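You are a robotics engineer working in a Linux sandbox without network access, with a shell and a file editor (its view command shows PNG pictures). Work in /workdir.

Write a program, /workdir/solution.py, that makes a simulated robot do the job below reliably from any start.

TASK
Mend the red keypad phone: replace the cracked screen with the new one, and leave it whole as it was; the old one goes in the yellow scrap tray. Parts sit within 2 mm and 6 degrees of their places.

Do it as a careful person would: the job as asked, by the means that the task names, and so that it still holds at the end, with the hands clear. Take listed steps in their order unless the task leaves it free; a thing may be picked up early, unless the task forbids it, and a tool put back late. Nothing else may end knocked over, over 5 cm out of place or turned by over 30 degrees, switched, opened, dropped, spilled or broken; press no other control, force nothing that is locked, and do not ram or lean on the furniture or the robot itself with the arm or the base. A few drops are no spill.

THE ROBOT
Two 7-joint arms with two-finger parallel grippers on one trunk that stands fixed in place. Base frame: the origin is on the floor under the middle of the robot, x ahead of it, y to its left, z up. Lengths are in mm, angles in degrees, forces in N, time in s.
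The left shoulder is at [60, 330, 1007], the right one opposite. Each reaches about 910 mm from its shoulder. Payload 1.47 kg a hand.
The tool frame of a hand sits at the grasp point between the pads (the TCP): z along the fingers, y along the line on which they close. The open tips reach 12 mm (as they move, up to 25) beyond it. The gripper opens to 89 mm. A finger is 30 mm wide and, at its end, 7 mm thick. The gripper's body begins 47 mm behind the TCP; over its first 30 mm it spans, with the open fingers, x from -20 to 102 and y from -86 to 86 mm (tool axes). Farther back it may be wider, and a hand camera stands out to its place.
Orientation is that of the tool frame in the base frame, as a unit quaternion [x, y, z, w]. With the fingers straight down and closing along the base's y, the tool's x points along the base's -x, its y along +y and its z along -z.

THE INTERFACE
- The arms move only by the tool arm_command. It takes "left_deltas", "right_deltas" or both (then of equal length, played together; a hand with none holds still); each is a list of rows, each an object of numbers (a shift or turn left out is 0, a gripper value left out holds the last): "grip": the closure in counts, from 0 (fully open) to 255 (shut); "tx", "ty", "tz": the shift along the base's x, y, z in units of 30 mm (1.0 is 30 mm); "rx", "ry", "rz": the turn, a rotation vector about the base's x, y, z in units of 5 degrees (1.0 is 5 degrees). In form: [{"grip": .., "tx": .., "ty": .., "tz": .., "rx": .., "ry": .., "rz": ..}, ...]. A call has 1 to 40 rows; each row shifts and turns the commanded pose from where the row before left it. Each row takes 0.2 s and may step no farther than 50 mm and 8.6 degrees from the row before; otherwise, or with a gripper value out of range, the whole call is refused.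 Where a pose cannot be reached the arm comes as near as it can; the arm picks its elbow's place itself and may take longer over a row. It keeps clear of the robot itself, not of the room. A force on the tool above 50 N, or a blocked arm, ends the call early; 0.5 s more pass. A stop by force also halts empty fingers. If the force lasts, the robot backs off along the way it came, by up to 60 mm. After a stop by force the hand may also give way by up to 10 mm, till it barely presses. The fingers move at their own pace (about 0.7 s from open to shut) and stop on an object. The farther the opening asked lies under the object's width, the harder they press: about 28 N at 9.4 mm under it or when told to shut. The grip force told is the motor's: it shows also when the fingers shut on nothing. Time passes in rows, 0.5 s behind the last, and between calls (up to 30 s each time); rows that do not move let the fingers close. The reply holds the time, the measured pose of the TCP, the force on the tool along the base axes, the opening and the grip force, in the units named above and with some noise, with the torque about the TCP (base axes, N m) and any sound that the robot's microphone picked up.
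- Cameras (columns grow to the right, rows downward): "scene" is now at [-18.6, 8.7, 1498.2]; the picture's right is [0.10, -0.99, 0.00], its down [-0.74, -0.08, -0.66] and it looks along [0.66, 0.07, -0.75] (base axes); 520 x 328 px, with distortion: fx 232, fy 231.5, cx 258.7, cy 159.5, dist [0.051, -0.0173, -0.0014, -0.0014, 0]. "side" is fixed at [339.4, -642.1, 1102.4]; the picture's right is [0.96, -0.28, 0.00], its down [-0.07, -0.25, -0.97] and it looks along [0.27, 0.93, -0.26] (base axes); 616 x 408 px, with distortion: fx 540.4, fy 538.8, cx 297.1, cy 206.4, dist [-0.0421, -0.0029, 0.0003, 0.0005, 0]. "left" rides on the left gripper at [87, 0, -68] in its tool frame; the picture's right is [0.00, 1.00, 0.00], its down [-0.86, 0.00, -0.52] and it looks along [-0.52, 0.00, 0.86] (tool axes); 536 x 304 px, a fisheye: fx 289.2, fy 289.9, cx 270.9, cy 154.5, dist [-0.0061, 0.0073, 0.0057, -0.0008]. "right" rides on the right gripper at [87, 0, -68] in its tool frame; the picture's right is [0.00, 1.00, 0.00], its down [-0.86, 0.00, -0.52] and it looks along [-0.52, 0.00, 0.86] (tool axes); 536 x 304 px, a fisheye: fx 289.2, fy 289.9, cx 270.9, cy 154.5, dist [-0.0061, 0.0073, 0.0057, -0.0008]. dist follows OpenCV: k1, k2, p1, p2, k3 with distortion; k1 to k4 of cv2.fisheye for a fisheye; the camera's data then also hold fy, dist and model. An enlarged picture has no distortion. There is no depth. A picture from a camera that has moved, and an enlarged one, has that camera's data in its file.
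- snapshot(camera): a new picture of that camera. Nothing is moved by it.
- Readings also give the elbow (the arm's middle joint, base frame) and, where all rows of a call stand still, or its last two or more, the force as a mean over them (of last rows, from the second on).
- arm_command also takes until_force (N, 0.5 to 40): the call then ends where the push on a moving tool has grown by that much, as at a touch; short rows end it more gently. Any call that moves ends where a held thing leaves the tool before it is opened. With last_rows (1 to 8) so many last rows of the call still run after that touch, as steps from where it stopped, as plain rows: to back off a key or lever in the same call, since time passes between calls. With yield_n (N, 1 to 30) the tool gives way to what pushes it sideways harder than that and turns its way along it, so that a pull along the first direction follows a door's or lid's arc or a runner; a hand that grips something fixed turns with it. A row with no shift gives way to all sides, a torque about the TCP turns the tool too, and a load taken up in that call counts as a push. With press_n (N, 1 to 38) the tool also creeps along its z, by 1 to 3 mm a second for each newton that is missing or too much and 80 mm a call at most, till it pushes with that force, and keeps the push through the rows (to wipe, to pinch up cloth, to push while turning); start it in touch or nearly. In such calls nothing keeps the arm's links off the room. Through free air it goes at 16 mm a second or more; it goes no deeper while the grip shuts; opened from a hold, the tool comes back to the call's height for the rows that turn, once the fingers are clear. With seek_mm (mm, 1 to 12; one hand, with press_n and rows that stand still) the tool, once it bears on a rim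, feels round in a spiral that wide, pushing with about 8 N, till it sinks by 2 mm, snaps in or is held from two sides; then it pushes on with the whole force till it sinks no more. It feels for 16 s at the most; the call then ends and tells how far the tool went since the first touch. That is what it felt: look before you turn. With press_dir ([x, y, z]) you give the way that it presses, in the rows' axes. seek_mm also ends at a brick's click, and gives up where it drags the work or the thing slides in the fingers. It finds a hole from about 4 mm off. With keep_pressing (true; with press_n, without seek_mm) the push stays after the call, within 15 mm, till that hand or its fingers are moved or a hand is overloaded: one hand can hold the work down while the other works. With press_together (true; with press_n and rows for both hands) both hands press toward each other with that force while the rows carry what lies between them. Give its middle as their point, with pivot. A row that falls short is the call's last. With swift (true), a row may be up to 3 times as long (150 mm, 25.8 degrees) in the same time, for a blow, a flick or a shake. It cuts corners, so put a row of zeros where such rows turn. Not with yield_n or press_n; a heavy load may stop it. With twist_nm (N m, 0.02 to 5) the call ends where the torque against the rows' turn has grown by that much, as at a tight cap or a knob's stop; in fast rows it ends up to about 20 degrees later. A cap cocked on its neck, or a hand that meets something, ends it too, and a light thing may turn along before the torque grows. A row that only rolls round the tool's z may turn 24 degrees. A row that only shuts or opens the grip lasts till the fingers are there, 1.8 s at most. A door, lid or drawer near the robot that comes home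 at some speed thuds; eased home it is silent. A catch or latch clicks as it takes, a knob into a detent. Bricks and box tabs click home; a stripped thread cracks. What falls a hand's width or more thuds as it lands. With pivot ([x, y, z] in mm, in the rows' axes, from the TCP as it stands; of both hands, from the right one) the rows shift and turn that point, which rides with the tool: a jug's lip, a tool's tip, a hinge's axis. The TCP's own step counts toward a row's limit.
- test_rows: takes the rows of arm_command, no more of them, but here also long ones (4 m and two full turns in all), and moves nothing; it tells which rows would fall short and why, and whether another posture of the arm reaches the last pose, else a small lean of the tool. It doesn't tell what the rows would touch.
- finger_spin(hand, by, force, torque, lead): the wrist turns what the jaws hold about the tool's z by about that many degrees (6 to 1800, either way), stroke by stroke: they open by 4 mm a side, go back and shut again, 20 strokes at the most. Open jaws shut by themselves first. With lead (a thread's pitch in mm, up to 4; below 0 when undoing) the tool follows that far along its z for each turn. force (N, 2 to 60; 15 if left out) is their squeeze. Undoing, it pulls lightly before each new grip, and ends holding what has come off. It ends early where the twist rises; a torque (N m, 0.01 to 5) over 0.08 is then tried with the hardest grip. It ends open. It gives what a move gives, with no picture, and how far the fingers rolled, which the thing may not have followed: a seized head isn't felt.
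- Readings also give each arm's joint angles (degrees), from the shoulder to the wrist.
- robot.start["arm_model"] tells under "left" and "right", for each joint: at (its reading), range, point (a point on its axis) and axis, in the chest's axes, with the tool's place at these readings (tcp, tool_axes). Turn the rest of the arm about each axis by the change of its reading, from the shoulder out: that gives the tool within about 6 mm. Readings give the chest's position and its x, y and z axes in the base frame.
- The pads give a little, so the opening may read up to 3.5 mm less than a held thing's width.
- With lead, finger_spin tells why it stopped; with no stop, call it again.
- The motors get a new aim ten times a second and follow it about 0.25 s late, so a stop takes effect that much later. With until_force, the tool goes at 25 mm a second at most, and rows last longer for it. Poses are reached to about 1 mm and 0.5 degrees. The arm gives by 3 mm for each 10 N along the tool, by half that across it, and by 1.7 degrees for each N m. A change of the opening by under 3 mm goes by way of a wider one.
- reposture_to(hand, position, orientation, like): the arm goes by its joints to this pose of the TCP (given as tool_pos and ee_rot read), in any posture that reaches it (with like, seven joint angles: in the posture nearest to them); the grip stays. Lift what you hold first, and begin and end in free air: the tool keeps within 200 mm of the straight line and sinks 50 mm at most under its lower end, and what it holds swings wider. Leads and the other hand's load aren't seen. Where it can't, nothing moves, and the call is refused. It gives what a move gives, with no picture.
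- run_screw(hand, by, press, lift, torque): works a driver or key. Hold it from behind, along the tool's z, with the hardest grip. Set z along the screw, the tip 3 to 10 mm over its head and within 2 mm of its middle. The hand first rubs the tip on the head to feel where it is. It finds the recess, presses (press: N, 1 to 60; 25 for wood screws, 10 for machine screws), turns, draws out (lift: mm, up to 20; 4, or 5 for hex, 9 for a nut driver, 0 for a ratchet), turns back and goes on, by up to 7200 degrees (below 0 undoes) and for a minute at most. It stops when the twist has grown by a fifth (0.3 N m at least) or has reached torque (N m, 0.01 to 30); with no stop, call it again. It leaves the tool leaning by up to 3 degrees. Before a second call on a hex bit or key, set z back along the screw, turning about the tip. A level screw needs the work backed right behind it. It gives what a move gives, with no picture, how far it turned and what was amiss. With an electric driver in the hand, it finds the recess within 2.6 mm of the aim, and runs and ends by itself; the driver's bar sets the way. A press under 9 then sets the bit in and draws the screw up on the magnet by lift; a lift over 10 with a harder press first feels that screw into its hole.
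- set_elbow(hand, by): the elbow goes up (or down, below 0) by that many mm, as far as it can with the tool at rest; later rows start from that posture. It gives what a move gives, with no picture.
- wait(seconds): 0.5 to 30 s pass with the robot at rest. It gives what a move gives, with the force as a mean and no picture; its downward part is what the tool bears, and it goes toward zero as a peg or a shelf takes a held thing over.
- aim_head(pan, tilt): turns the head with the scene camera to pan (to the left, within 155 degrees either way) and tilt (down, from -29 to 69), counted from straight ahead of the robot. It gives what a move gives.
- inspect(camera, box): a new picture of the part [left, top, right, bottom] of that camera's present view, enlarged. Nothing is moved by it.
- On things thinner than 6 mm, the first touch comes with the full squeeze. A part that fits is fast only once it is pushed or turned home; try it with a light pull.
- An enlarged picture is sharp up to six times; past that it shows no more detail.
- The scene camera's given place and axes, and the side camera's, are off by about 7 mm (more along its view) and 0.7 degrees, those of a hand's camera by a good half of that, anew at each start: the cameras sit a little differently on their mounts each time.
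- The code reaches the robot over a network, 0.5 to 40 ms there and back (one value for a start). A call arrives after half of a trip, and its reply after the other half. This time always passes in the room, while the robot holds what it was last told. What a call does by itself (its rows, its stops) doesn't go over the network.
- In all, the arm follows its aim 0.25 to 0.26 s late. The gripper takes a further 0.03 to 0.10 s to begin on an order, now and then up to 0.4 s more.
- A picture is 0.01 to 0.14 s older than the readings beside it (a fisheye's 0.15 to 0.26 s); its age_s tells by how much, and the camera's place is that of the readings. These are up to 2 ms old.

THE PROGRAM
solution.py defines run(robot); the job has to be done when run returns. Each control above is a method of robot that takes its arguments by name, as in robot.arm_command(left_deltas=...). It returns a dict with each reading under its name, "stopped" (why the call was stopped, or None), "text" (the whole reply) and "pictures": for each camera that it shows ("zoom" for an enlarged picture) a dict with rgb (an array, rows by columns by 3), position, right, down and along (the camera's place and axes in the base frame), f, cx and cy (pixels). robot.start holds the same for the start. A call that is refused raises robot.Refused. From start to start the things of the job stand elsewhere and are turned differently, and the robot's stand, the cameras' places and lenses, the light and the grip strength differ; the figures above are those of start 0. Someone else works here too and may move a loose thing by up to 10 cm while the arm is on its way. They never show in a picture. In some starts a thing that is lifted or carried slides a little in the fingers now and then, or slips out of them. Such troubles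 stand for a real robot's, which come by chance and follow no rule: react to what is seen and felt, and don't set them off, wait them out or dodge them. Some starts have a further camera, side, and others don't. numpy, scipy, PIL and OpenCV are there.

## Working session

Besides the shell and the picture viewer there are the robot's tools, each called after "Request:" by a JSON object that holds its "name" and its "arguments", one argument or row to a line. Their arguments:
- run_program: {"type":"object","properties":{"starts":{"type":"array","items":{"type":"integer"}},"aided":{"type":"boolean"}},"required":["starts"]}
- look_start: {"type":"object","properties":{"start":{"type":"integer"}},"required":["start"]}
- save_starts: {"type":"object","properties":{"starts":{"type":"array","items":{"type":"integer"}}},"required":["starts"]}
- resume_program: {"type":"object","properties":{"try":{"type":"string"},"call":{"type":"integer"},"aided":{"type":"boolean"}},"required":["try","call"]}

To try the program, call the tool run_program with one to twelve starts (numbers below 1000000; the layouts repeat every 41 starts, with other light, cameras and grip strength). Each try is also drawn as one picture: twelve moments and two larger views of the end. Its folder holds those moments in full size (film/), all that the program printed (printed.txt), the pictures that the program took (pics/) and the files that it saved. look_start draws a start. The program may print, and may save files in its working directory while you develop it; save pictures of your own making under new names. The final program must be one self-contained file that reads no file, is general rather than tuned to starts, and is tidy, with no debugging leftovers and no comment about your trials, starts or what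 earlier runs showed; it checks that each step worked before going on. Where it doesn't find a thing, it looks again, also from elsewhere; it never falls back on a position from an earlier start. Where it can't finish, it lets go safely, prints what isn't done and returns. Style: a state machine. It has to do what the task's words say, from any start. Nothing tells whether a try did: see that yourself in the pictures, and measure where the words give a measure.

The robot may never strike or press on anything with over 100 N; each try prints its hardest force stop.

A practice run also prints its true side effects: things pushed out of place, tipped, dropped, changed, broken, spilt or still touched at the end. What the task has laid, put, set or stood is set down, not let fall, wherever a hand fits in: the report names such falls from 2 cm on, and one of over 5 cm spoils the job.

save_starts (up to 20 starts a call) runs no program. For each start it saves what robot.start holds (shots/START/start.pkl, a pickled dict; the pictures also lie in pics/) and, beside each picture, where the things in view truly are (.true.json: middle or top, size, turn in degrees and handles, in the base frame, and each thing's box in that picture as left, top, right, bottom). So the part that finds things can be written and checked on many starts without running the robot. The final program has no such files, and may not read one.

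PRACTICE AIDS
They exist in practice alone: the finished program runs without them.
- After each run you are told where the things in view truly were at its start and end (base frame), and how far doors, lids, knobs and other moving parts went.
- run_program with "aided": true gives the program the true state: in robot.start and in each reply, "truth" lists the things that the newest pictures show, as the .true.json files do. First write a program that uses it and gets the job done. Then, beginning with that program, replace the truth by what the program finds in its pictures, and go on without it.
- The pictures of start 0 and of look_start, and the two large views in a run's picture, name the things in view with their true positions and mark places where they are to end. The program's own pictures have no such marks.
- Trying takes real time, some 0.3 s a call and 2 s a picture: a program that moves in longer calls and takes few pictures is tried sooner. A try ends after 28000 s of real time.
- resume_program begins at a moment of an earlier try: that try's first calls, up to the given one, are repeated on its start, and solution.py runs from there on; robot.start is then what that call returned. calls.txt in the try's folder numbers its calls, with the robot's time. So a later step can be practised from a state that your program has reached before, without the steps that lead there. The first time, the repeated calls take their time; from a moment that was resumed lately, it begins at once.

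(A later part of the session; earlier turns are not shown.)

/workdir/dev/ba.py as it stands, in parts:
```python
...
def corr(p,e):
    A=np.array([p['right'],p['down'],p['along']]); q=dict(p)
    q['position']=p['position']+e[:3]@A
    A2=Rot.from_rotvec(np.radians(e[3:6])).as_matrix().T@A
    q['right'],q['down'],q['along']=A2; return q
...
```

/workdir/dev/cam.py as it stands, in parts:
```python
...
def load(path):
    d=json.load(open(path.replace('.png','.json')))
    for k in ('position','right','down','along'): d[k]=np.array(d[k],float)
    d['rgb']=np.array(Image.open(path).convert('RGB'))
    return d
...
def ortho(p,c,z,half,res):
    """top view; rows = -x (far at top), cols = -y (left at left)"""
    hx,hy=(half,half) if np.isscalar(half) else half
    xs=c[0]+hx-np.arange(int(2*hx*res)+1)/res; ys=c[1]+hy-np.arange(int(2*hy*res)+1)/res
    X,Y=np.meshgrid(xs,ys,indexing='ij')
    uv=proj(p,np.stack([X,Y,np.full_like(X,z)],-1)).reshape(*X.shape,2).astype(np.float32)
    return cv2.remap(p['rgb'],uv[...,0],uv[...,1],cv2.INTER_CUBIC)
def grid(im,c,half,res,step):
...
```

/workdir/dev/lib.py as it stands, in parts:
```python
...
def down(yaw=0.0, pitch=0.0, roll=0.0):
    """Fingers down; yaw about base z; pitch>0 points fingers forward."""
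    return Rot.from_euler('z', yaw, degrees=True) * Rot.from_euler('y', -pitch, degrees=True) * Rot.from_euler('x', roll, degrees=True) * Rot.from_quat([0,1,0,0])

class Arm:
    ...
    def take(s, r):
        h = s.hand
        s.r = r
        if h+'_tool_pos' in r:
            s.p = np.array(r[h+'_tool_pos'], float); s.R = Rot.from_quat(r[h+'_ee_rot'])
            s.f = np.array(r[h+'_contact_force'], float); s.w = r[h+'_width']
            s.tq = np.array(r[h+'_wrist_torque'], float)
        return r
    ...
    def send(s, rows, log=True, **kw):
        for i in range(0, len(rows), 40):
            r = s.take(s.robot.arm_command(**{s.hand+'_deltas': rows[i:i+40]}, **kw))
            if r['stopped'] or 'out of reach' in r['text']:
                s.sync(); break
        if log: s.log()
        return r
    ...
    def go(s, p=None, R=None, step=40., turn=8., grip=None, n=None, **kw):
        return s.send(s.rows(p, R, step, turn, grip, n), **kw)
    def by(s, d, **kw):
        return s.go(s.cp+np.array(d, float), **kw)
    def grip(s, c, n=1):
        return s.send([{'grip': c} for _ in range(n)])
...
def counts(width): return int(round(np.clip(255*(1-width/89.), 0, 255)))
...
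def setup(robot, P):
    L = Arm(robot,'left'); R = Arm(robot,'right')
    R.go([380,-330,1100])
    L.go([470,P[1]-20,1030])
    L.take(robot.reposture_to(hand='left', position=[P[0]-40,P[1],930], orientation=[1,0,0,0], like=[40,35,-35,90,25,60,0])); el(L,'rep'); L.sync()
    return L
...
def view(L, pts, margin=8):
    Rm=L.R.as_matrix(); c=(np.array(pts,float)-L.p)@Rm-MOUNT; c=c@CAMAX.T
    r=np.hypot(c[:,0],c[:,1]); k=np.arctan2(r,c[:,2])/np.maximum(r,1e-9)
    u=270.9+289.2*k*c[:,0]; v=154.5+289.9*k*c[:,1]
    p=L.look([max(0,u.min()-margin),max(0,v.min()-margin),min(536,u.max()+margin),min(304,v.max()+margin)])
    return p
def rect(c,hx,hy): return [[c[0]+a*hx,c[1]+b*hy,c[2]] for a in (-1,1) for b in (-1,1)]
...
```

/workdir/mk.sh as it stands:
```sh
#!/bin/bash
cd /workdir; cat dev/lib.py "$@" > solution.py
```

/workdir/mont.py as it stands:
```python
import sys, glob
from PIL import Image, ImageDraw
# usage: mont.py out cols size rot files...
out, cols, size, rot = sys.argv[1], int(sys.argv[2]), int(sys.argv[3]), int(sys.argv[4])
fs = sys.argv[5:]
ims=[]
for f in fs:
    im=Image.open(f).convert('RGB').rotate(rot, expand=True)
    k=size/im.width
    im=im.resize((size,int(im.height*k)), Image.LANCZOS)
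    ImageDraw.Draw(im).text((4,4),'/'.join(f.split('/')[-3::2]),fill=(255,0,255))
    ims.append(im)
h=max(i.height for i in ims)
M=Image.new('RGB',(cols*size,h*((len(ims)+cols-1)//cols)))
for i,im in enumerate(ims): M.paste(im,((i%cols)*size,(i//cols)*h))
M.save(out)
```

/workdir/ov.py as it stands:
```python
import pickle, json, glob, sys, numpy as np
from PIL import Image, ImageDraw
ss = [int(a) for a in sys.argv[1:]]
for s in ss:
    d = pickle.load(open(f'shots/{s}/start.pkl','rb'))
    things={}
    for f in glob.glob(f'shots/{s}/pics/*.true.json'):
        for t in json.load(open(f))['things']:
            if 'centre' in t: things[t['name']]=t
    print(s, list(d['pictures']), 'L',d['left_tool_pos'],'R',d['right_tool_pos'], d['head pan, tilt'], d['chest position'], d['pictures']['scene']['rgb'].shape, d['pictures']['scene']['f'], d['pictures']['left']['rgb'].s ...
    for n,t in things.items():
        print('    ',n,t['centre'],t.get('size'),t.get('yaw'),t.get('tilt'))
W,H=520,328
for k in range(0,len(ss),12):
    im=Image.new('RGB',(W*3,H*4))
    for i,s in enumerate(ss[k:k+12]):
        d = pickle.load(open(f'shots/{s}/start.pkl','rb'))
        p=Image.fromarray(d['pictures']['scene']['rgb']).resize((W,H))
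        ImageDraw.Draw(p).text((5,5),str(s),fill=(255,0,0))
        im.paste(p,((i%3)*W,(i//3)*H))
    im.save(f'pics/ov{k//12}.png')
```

Request:
{"name": "resume_program", "arguments": {
  "try": "017_start0",
  "call": 143,
  "aided": true
}}

```text
start 0: the program ran to its end; ended at 251 s after 82 calls; force stops 0; side effects: none; picture: runs/019_start0/film.png
truly, at the start (base frame, mm): new screen middle [560.0, -54.0, 749.0], turned -73.0 degrees; red front shell middle [700.0, 160.0, 760.0], turned -90.0 degrees; red battery cover middle [700.0, 160.0, 768.0], turned -90.0 degrees; yellow scrap tray top [681.0, 33.0, 744.0], turned 88.0 degrees; kitchen scale middle [600.0, -250.0, 787.0], turned -90.0 degrees; kitchen scale tare button middle [514.0, -305.0, 797.0], slid to -0.0 (shut 0.0, open 2.0); yellow scrap tray middle [681.0, 33.0, 752.0], turned 88.0 degrees
truly, at the end (base frame, mm): new screen middle [635.0, -89.0, 742.0], turned -95.0 degrees; green keypad board middle [715.0, 351.0, 743.0], turned -90.0 degrees; small white battery middle [590.0, 345.0, 743.0], turned -90.0 degrees; red front shell middle [700.0, 160.0, 760.0], turned -90.0 degrees; black inner frame middle [575.0, 264.0, 748.0], turned -90.0 degrees; red battery cover middle [715.0, 265.0, 749.0], turned -90.0 degrees; cracked screen middle [681.0, 35.0, 746.0], turned -90.0 degrees; yellow scrap tray top [682.0, 32.0, 744.0], turned 88.0 degrees; yellow scrap tray middle [682.0, 32.0, 752.0], turned 88.0 degrees; phone leaflet middle [985.0, 157.0, 873.0], turned -80.0 degrees; kitchen scale tare button middle [514.0, -305.0, 797.0], slid to -0.0 (shut 0.0, open 2.0); kitchen scale middle [600.0, -250.0, 787.0], turned -90.0 degrees; bottom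 left small parts cabinet drawer middle [804.0, -230.0, 807.0], slid to 0.0 (shut 0.0, open 125.0); third left small parts cabinet drawer middle [804.0, -230.0, 880.0], slid to 0.0 (shut 0.0, open 125.0); second left small parts cabinet drawer middle [804.0, -230.0, 953.0], slid to 0.0 (shut 0.0, open 125.0); bottom second small parts cabinet drawer middle [901.0, -230.0, 807.0], slid to 0.0 (shut 0.0, open 125.0)
truly, parts that move: kitchen scale tare button slides from 0 (shut) to 2 (open) mm: -0 at the start, -0 to -0 on the way, -0 at the end; third left small parts cabinet drawer slides from 0 (shut) to 125 (open) mm: 0 at the start, 0 to 0 on the way, 0 at the end; bottom left small parts cabinet drawer slides from 0 (shut) to 125 (open) mm: 0 at the start, 0 to 0 on the way, 0 at the end; second left small parts cabinet drawer slides from 0 (shut) to 125 (open) mm: 0 at the start, 0 to 0 on the way, 0 at the end; third second small parts cabinet drawer slides from 0 (shut) to 125 (open) mm: 0 at the start, 0 to 0 on the way, 0 at the end; bottom second small parts cabinet drawer slides from 0 (shut) to 125 (open) mm: 0 at the start, 0 to 0 on the way, 0 at the end
0 1 (-0.7 0.7 0.7) (-0.2 -0.1 0.1) (-0.3 0.5 -0.5) (0.0 0.4 0.2) (0.3 -0.4 -0.5) (0.0 0.8 0.3) (-0.1 -0.5 0.3) (0.2 -0.3 -0.2) [-0.   -0.23 -0.23] off [-0.17 -0.7   0.3 ]
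    wait [0.4 0.2 0.4]
1 1 (0.5 0.3 0.1) (-0.4 -0.2 -0.5) (0.4 0.2 1.1) (0.4 -0.1 -0.8) (-0.4 -0.0 1.0) (-0.0 0.2 -0.3) (0.8 0.4 0.1) (-0.8 -0.5 -0.6) [-0.27 -0.    0.  ] off [ 0.03  0.04 -0.  ]
    wait [0.  0.  0.1]
2 0.6 (0.0 0.5 -0.9) (0.1 0.0 -0.6) (-0.6 -0.4 0.0) (-0.4 -0.1 1.2) (-0.4 -0.2 -0.8) (0.6 -0.3 0.2) (-0.4 -0.2 -0.9) (-0.1 -0.1 -0.6) [ 0.23 -0.    0.11] off [0.66 0.57 0.9 ]
    wait [0.  0.  0.2]
3 0.6 (-0.3 -0.8 -0.3) (-0.3 -0.6 -0.7) (-0.3 -0.4 -0.1) (-0.1 -0.4 -0.4) (0.0 -0.1 0.3) (0.1 0.8 -0.5) (-0.8 0.4 0.0) (0.3 0.3 -0.4) [-0.11 -0.    0.  ] off [ 0.63 -0.    1.08]
    wait [0.  0.  0.1]
4 1 (-1.5 -0.3 -1.0) (1.8 -0.0 -0.3) (-0.5 -0.3 0.8) (-0.9 -0.2 -0.2) (-0.6 0.6 0.6) (0.1 -0.7 -0.9) (0.0 0.5 -0.2) (0.4 -0.5 -0.3) [-0.11 -0.11  0.  ] off [0.89 1.02 1.5 ]
    wait [0.3 0.2 0.1]
5 1 (-0.2 -0.6 -0.8) (-0.1 0.2 0.0) (-0.2 0.1 -0.1) (-0.2 -0.0 0.2) (-0.2 0.1 -0.5) (0.2 0.1 0.5) (-0.2 0.4 0.6) (-0.2 -0.8 -0.8) [-0.11  0.32 -0.04] off [1.33 0.88 0.9 ]
    wait [0.1 0.1 0.1]
6 0.6 (-1.8 -0.4 -1.0) (-0.2 -0.3 -0.4) (0.0 -0.3 -0.6) (0.0 -0.2 0.3) (0.0 -0.0 -0.4) (-0.4 0.2 0.3) (-0.2 0.4 -0.4) (0.2 0.2 -0.8) [0.11 0.11 0.23] off [1.22 0.32 1.8 ]
    wait [0.1 0.  0.3]
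7 0.6 (-0.8 -0.5 -0.5) (-0.6 -0.5 -0.4) (-0.3 0.6 -1.0) (-0.6 -0.7 -0.1) (0.4 -0.3 -1.0) (0.5 0.3 0.7) (0.4 -0.0 0.0) (0.6 -0.7 1.0) [-0.11 -0.02 -0.16] off [0.37 1.23 0.78]
    wait [0.2 0.1 0.4]
```

```bash
cd /workdir && cat > dev/e1.py <<'EOF'
def heard(L): return [l for l in L.r['text'].split('\n') if 'heard' in l]
def run(robot):
    P = np.array([699.7,160,0.])
    L = setup(robot,P)
    R=down(180)
    rec={}
    def shot(name,c,hx,hy):
        L.take(robot.wait(seconds=0.5)); rec[name]=(L.p.copy(),L.R.as_quat(),view(L,rect(c,hx,hy),4))
    parts=[('cover',(0,0),784,76,48,777,(15,105),18),('battery',(-14,0),795.5,46,24,775,(-110,185),4),('frame',(0,0),785,68,44,773,(-125,105),18),('board',(5,-2),789,36,17,765,(15,190),4)]
    for name,(u,v),z,w0,w1,top,park,F in parts:
        H=P+[u,v,z]; c=P+[0,0,top]
        L.go(H+[-45,0,70],R,grip=counts(w0),log=False); shot(name+'A',c,68,36)
        L.go(H+[15,0,70],R,log=False); shot(name+'B',c,68,36)
        L.go(H+[0,0,30],R,log=False); shot(name+'C',c,68,36)
        L.go(H,step=2,until_force=3,log=False)
        L.grip(counts(w1)); H0=L.p.copy(); C0=L.cp.copy()
        shot(name+'G',c,68,36)
        L.by([0,0,22],step=2,log=False); print(name,'lift',heard(L),L.w)
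        shot(name+'H',c+[0,0,22],68,36)
        for d in ((0,0),(1.3,0),(0,1.3),(-2.2,0),(0,-2.2),(3.2,0)):
            L.go(C0+[d[0],d[1],14],log=False)
            L.by([0,0,-20],step=1,until_force=3,log=False)
            s='%s %s touch %s F %s %s'%(name,d,L.p-H0,L.f,heard(L))
            if F>5:
                L.by([0,0,-16],step=1,until_force=F,log=False); s+=' push %s F %s %s'%(L.p-H0,L.f,heard(L))
            else:
                L.by([0,0,-8],step=1,until_force=F,log=False); s+=' push %s F %s %s'%(L.p-H0,L.f,heard(L))
            L.go([L.cp[0],L.cp[1],C0[2]+18],step=2,log=False); print(s,'up',heard(L),L.w)
        L.go([L.cp[0],L.cp[1],C0[2]+30],log=False)
        shot(name+'I',c+[0,0,30],68,36)
        L.go(P+[park[0]+u,park[1]+v,z+30],log=False)
        L.go(P+[park[0]+u,park[1]+v,z-12],step=10,log=False)
        L.by([0,0,-20],step=1.5,until_force=3,log=False); print('  down',L.p-H0)
        L.send([{'grip':counts(w0)}],log=False)
        L.by([0,0,70],step=20,log=False); shot(name+'T',P+[park[0],park[1],750],68,36)
    pickle.dump(rec,open('rec.pkl','wb'))
EOF
./mk.sh dev/e1.py
```

```text
(no output)
```

Request:
{"name": "run_program", "arguments": {
  "starts": [0],
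  "aided": true
}}

```text
start 0: the program ran to its end; ended at 326 s after 203 calls; force stops 0; side effects: none; picture: runs/020_start0/film.png
truly, at the start (base frame, mm): new screen middle [560.0, -54.0, 749.0], turned -73.0 degrees; red front shell middle [700.0, 160.0, 760.0], turned -90.0 degrees; red battery cover middle [700.0, 160.0, 768.0], turned -90.0 degrees; yellow scrap tray top [681.0, 33.0, 744.0], turned 88.0 degrees; kitchen scale middle [600.0, -250.0, 787.0], turned -90.0 degrees; kitchen scale tare button middle [514.0, -305.0, 797.0], slid to -0.0 (shut 0.0, open 2.0); yellow scrap tray middle [681.0, 33.0, 752.0], turned 88.0 degrees
truly, at the end (base frame, mm): new screen middle [560.0, -54.0, 749.0], turned -73.0 degrees; green keypad board middle [704.0, 158.0, 766.0], turned -91.0 degrees; small white battery middle [577.0, 346.0, 743.0], turned -90.0 degrees; red front shell middle [700.0, 160.0, 760.0], turned -90.0 degrees; black inner frame middle [575.0, 266.0, 748.0], turned -90.0 degrees; red battery cover middle [715.0, 264.0, 749.0], turned -90.0 degrees; yellow scrap tray top [681.0, 33.0, 744.0], turned 88.0 degrees; phone leaflet middle [985.0, 157.0, 873.0], turned -80.0 degrees; yellow scrap tray middle [681.0, 33.0, 752.0], turned 88.0 degrees; kitchen scale tare button middle [514.0, -305.0, 797.0], slid to -0.0 (shut 0.0, open 2.0); kitchen scale middle [600.0, -250.0, 787.0], turned -90.0 degrees
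truly, parts that move: kitchen scale tare button slides from 0 (shut) to 2 (open) mm: -0 at the start, -0 to -0 on the way, -0 at the end
ry lift [] 33.9
battery (0, 0) touch [-0.6  0.6  2. ] F [1.2 0.4 1. ] [] push [-0.5  0.2 -0.1] F [-0.1  0.5  0.4] [] up [] 33.9
battery (1.3, 0) touch [ 0.   0.4 -0.1] F [-0.5  0.3  1. ] [] push [-0.1  0.2 -0.1] F [0.  0.6 0.9] [] up [] 33.9
battery (0, 1.3) touch [-0.4  0.9  0.5] F [ 0.7 -1.5 -0.5] [] push [0.  0.7 0.4] F [-0.1 -1.5  1.4] [] up [] 33.9
battery (-2.2, 0) touch [-3.9  1.9  3.9] F [ 0.3  0.4 -0.2] [] push [-3.7  1.5  3.9] F [-0.6  0.2  1.5] [] up [] 33.9
battery (0, -2.2) touch [-0.8 -2.5  1.6] F [0.4 0.3 0.7] [] push [-0.9 -2.6  1.6] F [3.5 0.4 0.2] [] up [] 33.9
battery (3.2, 0) touch [ 1.5 -0.4  3.2] F [0.1 0.4 0. ] [] push [ 1.4 -0.5  3.1] F [-0.8  0.5  1. ] [] up [] 33.9
  down [-109.8  185.9  -29.2]
 t=178.1 l p [698.7 159.5 784.3] cmd [699.7 160.  785. ] eul [-179.89    0.      0.  ] F [-0.7  1.1  0.4] T [0.01 0.   0.  ] w 54.0 gf 25.8 ['heard: pop']
frame lift [] 54.0
frame (0, 0) touch [0.5 0.  1.1] F [-0.2  1.1 -0.3] [] push [ 0.   0.4 -0.1] F [-3.1  0.2  2.3] ['heard: snap'] up ['heard: pop'] 54.0
frame (1.3, 0) touch [ 3.  -0.1  8.6] F [-0.1 -1.   0.1] [] push [1.  0.  0.6] F [-3.5  1.6  3.2] [] up [] 54.0
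frame (0, 1.3) touch [3.1 1.2 9.1] F [0.4 0.3 2.1] [] push [4.8 0.9 2.8] F [-2.   0.7 13.5] [] up [] 54.0
frame (-2.2, 0) touch [-1.7  1.   9. ] F [-0.8 -0.3  2. ] [] push [ 0.1  0.7 -1.9] F [ 0.5 -0.7  6.6] ['heard: snap'] up ['heard: pop'] 54.0
frame (0, -2.2) touch [ 1.9 -1.3  4. ] F [0.1 0.1 1. ] [] push [ 0.9 -0.4 -0.4] F [-2.   2.6  2.4] [] up [] 54.0
frame (3.2, 0) touch [ 4.1 -1.4  5.7] F [0.4 0.5 0.8] [] push [ 5.6 -0.9  1.1] F [-5.9  1.5 16.6] [] up [] 54.0
  down [-123.8  106.3  -15.9]
 t=263.9 l p [704.  157.7 788.3] cmd [704.7 158.  789. ] eul [-179.89    0.      0.  ] F [-1.2  0.6 -0.1] T [0.   0.02 0.01] w 25.9 gf 22.5 
board lift [] 25.9
board (0, 0) touch [1.  0.4 3.1] F [-0.4 -0.1 -0.1] [] push [ 0.4  0.4 -0.2] F [-1.2 -0.3 -0.2] [] up [] 25.9
board (1.3, 0) touch [ 2.6 -0.1  3.6] F [ 0.2  0.9 -0.2] [] push [ 2.8 -0.2  3.6] F [0.1 0.4 1.2] [] up [] 25.9
board (0, 1.3) touch [0.3 2.  3.8] F [ 1.1 -0.4  0. ] [] push [0.6 1.9 3.8] F [0.  0.2 0.6] [] up [] 25.9
board (-2.2, 0) touch [-1.5  0.   3.9] F [0.  0.  0.1] [] push [-1.4  0.   3.9] F [-0.2  0.5  0.3] [] up [] 25.9
board (0, -2.2) touch [ 0.2 -1.5  3.6] F [-0.3  0.8  0.8] [] push [ 0.5 -1.6  3.6] F [0.4 0.2 0.9] [] up [] 25.9
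board (3.2, 0) touch [3.3 0.2 6.7] F [ 0.  -0.3  1.3] [] push [3.3 0.2 6.6] F [0.  0.3 1.1] [] up [] 17.0
  down [ 15.4 190.7 -23. ]
```

```bash
cd /workdir && cut -c1-220 runs/020_start0/printed.txt | head -16; python3 mont.py pics/m.png 7 270 0 runs/020_start0/pics/*_zoom.png
```

```text
 t=1.9 r p [ 381.5 -331.8 1100. ] cmd [ 380. -330. 1100.] eul [-0.   -0.11  0.23] F [-0.1 -0.5 -0.4] T [-0.04  0.02 -0.03] w 89.0 gf 0.0 
 t=3.3 l p [ 468.3  139.6 1028.8] cmd [ 470.  140. 1030.] eul [0.   0.11 0.11] F [-0.2 -0.6 -0.3] T [ 0.02 -0.01  0.03] w 89.0 gf 0.0 
rep [659.8 160.2 929.3] elbow [237.2, 225.0, 1220.7] [38.3, 35.6, -31.8, 78.9, 19.0, 70.6, 5.4] []
 t=17.5 l p [699.5 159.9 784.9] cmd [699.7 160.  784. ] eul [179.77  -0.46   0.12] F [-0.3  0.4  0.3] T [-0.01  0.   -0.01] w 58.7 gf 28.2 
cover lift ['heard: pop'] 58.7
cover (0, 0) touch [ 0.4 -0.2  1. ] F [-0.2  0.4  1. ] [] push [0. 0. 0.] F [ 0.3  0.4 -0.2] ['heard: snap'] up ['heard: pop'] 58.7
cover (1.3, 0) touch [1.  0.3 8.9] F [-0.2 -0.6  1.5] [] push [ 1.4 -0.2  2.7] F [-8.3  2.3 14.8] [] up [] 58.7
cover (0, 1.3) touch [1.2 0.5 2.8] F [ 0.2 -1.1 -0.2] [] push [1.1 0.5 2.4] F [-0.6 -1.1  1.3] [] up [] 58.7
cover (-2.2, 0) touch [-0.6  0.9 12.2] F [ 2.6 -0.5  1.1] [] push [0.  0.4 1.5] F [ 1.  -0.1  5.7] [] up ['heard: pop'] 58.7
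cover (0, -2.2) touch [-0.6 -1.   4.7] F [ 3.2 -0.2  1.3] [] push [ 0.3 -0.4 -1.4] F [-4.4  4.8 15.3] ['heard: snap'] up ['heard: pop'] 58.7
cover (3.2, 0) touch [ 2.9 -0.5  7.3] F [-0.2 -0.1  1.6] ['heard: snap'] push [ 3.3 -0.3  2.2] F [-3.4  3.3 14.4] [] up [] 58.7
  down [ 14.9 104.3 -14.6]
 t=101.5 l p [686.7 159.9 795.9] cmd [685.7 160.  795.5] eul [-179.77    0.     -0.11] F [0.2 0.2 1.2] T [ 0.01 -0.06 -0.06] w 34.5 gf 25.3 
battery lift [] 33.9
battery (0, 0) touch [-0.6  0.6  2. ] F [1.2 0.4 1. ] [] push [-0.5  0.2 -0.1] F [-0.1  0.5  0.4] [] up [] 33.9
battery (1.3, 0) touch [ 0.   0.4 -0.1] F [-0.5  0.3  1. ] [] push [-0.1  0.2 -0.1] F [0.  0.6 0.9] [] up [] 33.9
```

View /workdir/pics/m.png

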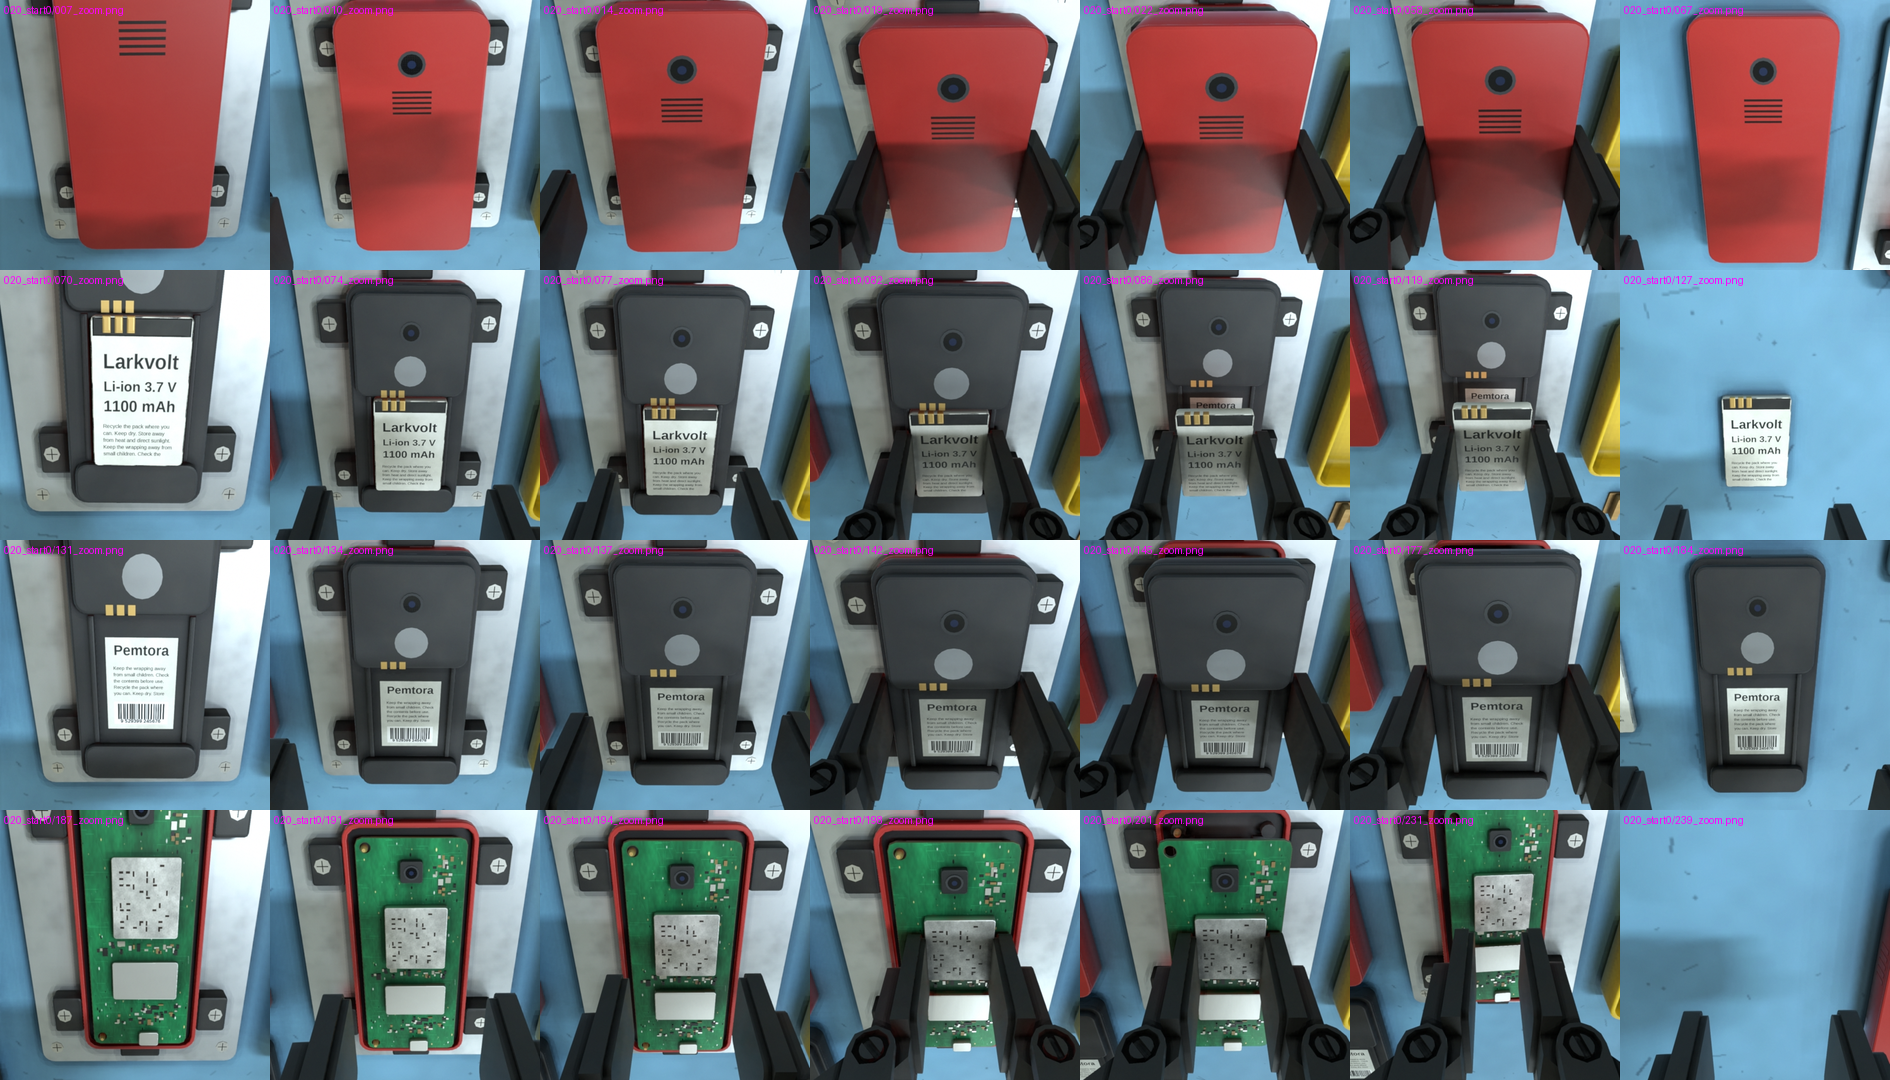

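```bash
cd /workdir && python3 - <<'EOF'
import pickle, json, glob, numpy as np
np.set_printoptions(precision=1, suppress=True, linewidth=200)
from scipy.spatial.transform import Rotation as Rot
for s in range(20):
    d=pickle.load(open(f'shots/{s}/start.pkl','rb'))
    things={}
    for f in glob.glob(f'shots/{s}/pics/*.true.json'):
        for t in json.load(open(f))['things']:
            if 'centre' in t: things[t['name']]=t
    c=np.array(things['red battery cover']['centre']); l=things.get('phone leaflet')
    p=d['pictures']['left']; R=Rot.from_quat(d['left_ee_rot']).as_matrix()
    print(s,c[:2],things['red battery cover']['size'],(np.array(l['centre'])-c*[1,1,0],l['size'],l['yaw'],l['tilt']) if l else None, d['left_tool_pos'],d['right_tool_pos'],d['head pan, tilt'],p['rgb'].shape,p['f'],(np.array(p['position'])-d['left_tool_pos'])@R)
print({k:v for k,v in p.items() if k!='rgb'})
print({k:v for k,v in d['pictures']['scene'].items() if k!='rgb'})
rec=pickle.load(open('runs/020_start0/rec.pkl','rb'))
print({k:v for k,v in rec['coverB'][2].items() if k!='rgb'})
EOF
```

```text
0 [700. 160.] [59.0, 125.0, 19.0] None [390.8, 248.0, 1049.0] [456.6, -76.4, 1028.1] [5.9, 48.4] (304, 536, 3) 289.2 [ 87.8   1.4 -67.9]
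1 [700. 160.] [59.0, 125.0, 19.0] None [532.8, 375.0, 1045.3] [377.8, -103.1, 1072.7] [0.7, 50.6] (304, 536, 3) 289.2 [ 88.1   1.1 -68.1]
2 [600. 260.] [59.0, 125.0, 19.0] None [364.5, 285.3, 1088.2] [389.3, -42.5, 1060.5] [16.9, 51.7] (304, 536, 3) 289.2 [ 88.   -0.2 -67.8]
3 [700. 260.] [59.0, 125.0, 19.0] None [504.0, 433.1, 1043.3] [461.9, -30.0, 999.4] [16.8, 47.4] (304, 536, 3) 289.2 [ 85.2   0.9 -68.1]
4 [700. 160.] [59.0, 125.0, 19.0] None [479.2, 235.4, 982.8] [447.9, -116.9, 1001.1] [24.7, 39.7] (304, 536, 3) 289.2 [ 88.3   1.2 -67.7]
5 [550. 160.] [59.0, 125.0, 19.0] (array([236., -29., 873.]), [420.0, 193.0, 265.0], -82.0, 0) [490.9, 358.9, 1057.5] [390.2, -34.2, 1051.9] [13.5, 55.2] (304, 536, 3) 289.2 [ 85.7  -0.8 -68. ]
6 [700. 210.] [59.0, 125.0, 19.0] None [382.1, 261.0, 1088.9] [484.3, -129.5, 989.6] [11.8, 46.7] (304, 536, 3) 289.2 [ 86.8   1.6 -68. ]
7 [700. 160.] [59.0, 125.0, 19.0] None [414.4, 206.5, 1077.7] [446.5, -121.6, 1056.2] [-1.1, 49.1] (304, 536, 3) 289.2 [ 87.9  -1.2 -68.1]
8 [700. 210.] [59.0, 125.0, 19.0] None [450.1, 283.8, 1003.3] [450.6, -105.2, 1016.9] [15.6, 49.6] (304, 536, 3) 289.2 [ 88.2   0.5 -68. ]
9 [600. 160.] [59.0, 125.0, 19.0] (array([262.,  46., 873.]), [420.0, 193.0, 265.0], -89.0, 0) [525.2, 369.3, 1043.4] [447.0, -119.7, 1024.2] [26.9, 48.2] (304, 536, 3) 289.2 [ 84.5  -0.2 -68.1]
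10 [650. 210.] [59.0, 125.0, 19.0] None [414.2, 336.9, 1031.1] [389.0, -46.2, 1051.0] [12.7, 49.2] (304, 536, 3) 289.2 [ 85.3   1.4 -68.1]
11 [700. 210.] [59.0, 125.0, 19.0] None [417.2, 325.1, 1024.6] [388.9, -47.1, 1048.3] [10.4, 47.3] (304, 536, 3) 289.2 [ 86.3   2.1 -67.7]
12 [750. 260.] [59.0, 125.0, 19.0] None [383.2, 259.8, 1081.4] [457.5, -70.1, 979.3] [0.5, 38.9] (304, 536, 3) 289.2 [ 86.5  -2.  -68.1]
13 [550. 160.] [59.0, 125.0, 19.0] None [401.3, 352.0, 1038.2] [382.4, -84.6, 1066.9] [-0.5, 55.8] (304, 536, 3) 289.2 [ 85.1   1.2 -67.8]
14 [650. 160.] [59.0, 125.0, 19.0] None [460.2, 343.4, 1019.5] [384.4, -74.1, 1073.2] [0.4, 51.4] (304, 536, 3) 289.2 [ 85.7  -0.7 -68. ]
15 [600. 260.] [59.0, 125.0, 19.0] None [427.4, 430.8, 1089.1] [529.2, 0.7, 1001.5] [12.6, 52.1] (304, 536, 3) 289.2 [ 87.5   1.5 -67.9]
16 [650. 160.] [59.0, 125.0, 19.0] (array([217.,  56., 873.]), [420.0, 193.0, 265.0], -87.0, 0) [465.4, 306.7, 985.0] [457.3, -71.5, 1036.4] [3.5, 50.6] (304, 536, 3) 289.2 [ 86.3   1.6 -67.8]
17 [700. 160.] [59.0, 125.0, 19.0] None [405.2, 223.8, 1069.4] [449.8, -108.4, 982.1] [8.8, 46.9] (304, 536, 3) 289.2 [ 87.6  -1.4 -67.9]
18 [700. 160.] [59.0, 125.0, 19.0] None [452.3, 283.8, 993.8] [458.3, -64.2, 1043.9] [8.4, 48.5] (304, 536, 3) 289.2 [ 85.4  -0.7 -68. ]
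19 [600. 160.] [59.0, 125.0, 19.0] (array([219.,   8., 873.]), [420.0, 193.0, 265.0], -79.0, 0) [451.8, 283.3, 1021.4] [449.4, -110.5, 1031.0] [11.3, 52.4] (304, 536, 3) 289.2 [ 85.2  -0.9 -67.5]
{'position': array([ 366.6,  282.4, 1088.9]), 'right': array([ 0.,  1., -0.]), 'down': array([ 0.9, -0. ,  0.5]), 'along': array([ 0.5, -0. , -0.9]), 'f': 289.2, 'cx': 270.9, 'cy': 154.5, 'fy': 289.9, 'dist': array([-0.,  0.,  0., -0.]), 'model': 'fisheye', 'age_s': 0.218}
{'position': array([ -23.8,   15.5, 1492.6]), 'right': array([ 0.2, -1. ,  0. ]), 'down': array([-0.8, -0.2, -0.6]), 'along': array([ 0.6,  0.1, -0.8]), 'f': 252.1, 'cx': 258.7, 'cy': 159.5, 'fy': 251.6, 'dist': array([ 0.1, -0. , -0. , -0. ,  0. ]), 'model': 'radial', 'age_s': 0.108}
{'position': array([802. , 159.5, 922.6]), 'right': array([-0., -1.,  0.]), 'down': array([-0.9,  0. ,  0.5]), 'along': array([-0.5,  0. , -0.9]), 'f': 777.0, 'cx': 279.6, 'cy': 260.1, 'age_s': 0.255}
```

```bash
cd /workdir && python3 ov.py 0 1 2 3 4 5 6 7 8 9 12 13 >/dev/null; ls pics | head -50
```

```text
m.png
ov0.png
ov1.png
```

View /workdir/pics/ov0.png

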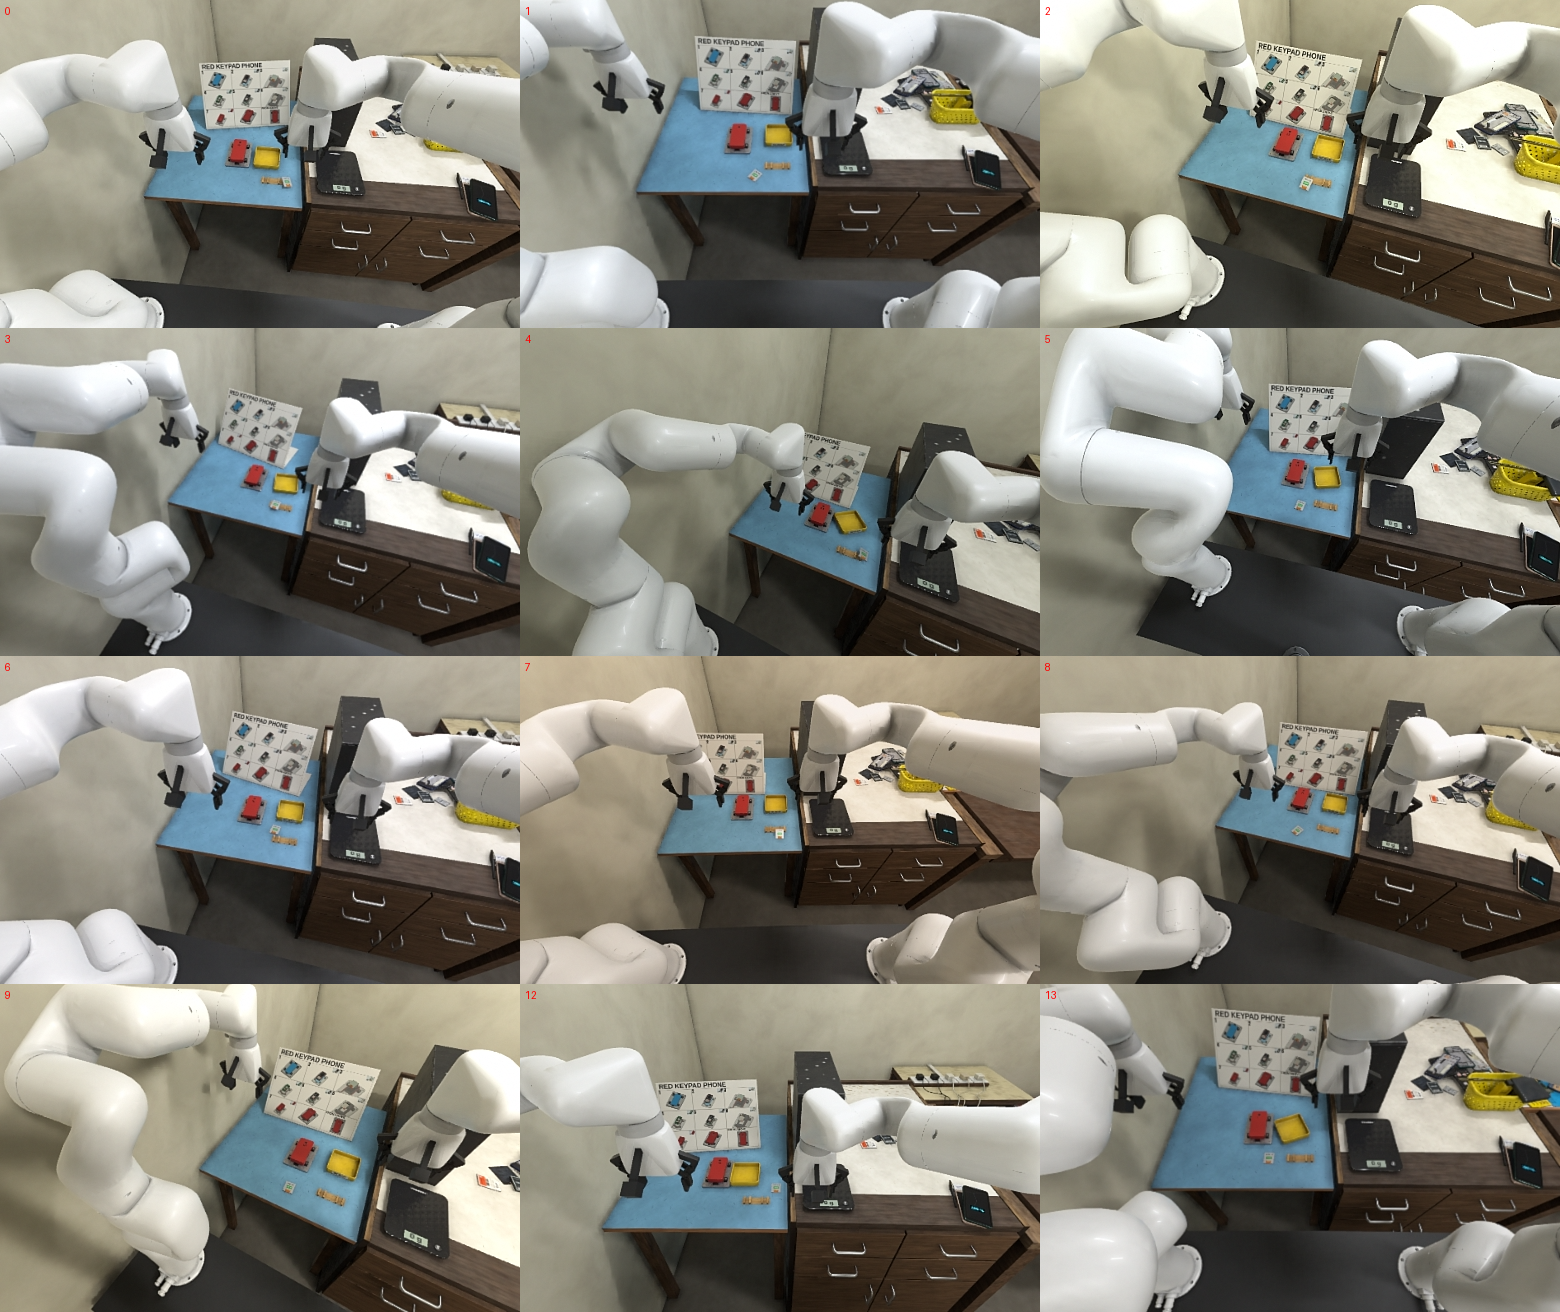

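```bash
cd /workdir && cat > t.py <<'EOF'
import sys; sys.path.insert(0,'dev')
from cam import *
from ba import corr
np.set_printoptions(precision=5)
e=np.load('e0b.npy'); b=np.array([-1.03,1.28,0.26])
rec=pickle.load(open('runs/020_start0/rec.pkl','rb'))
print(rec['coverB'][1],rec['coverB'][2]['down'],rec['coverB'][2]['position'])
def L(n):
    p=dict(rec[n][2]); p['position']=p['position']-b; return corr(p,e)
ims=[]
for n,z in (('cover',777.3),('battery',775),('frame',773),('board',766)):
    for v in 'B':
        ims.append(grid(ortho(L(n+v),(699.7,160),z,(70,40),6),None,(70,40),6,5))
Image.fromarray(np.hstack(ims)).save('pics/m.png')
EOF
python3 t.py
```

```text
[ 0.99999 -0.002   -0.003    0.     ] [-0.8521  0.0022  0.5234] [802.  159.5 922.6]
```

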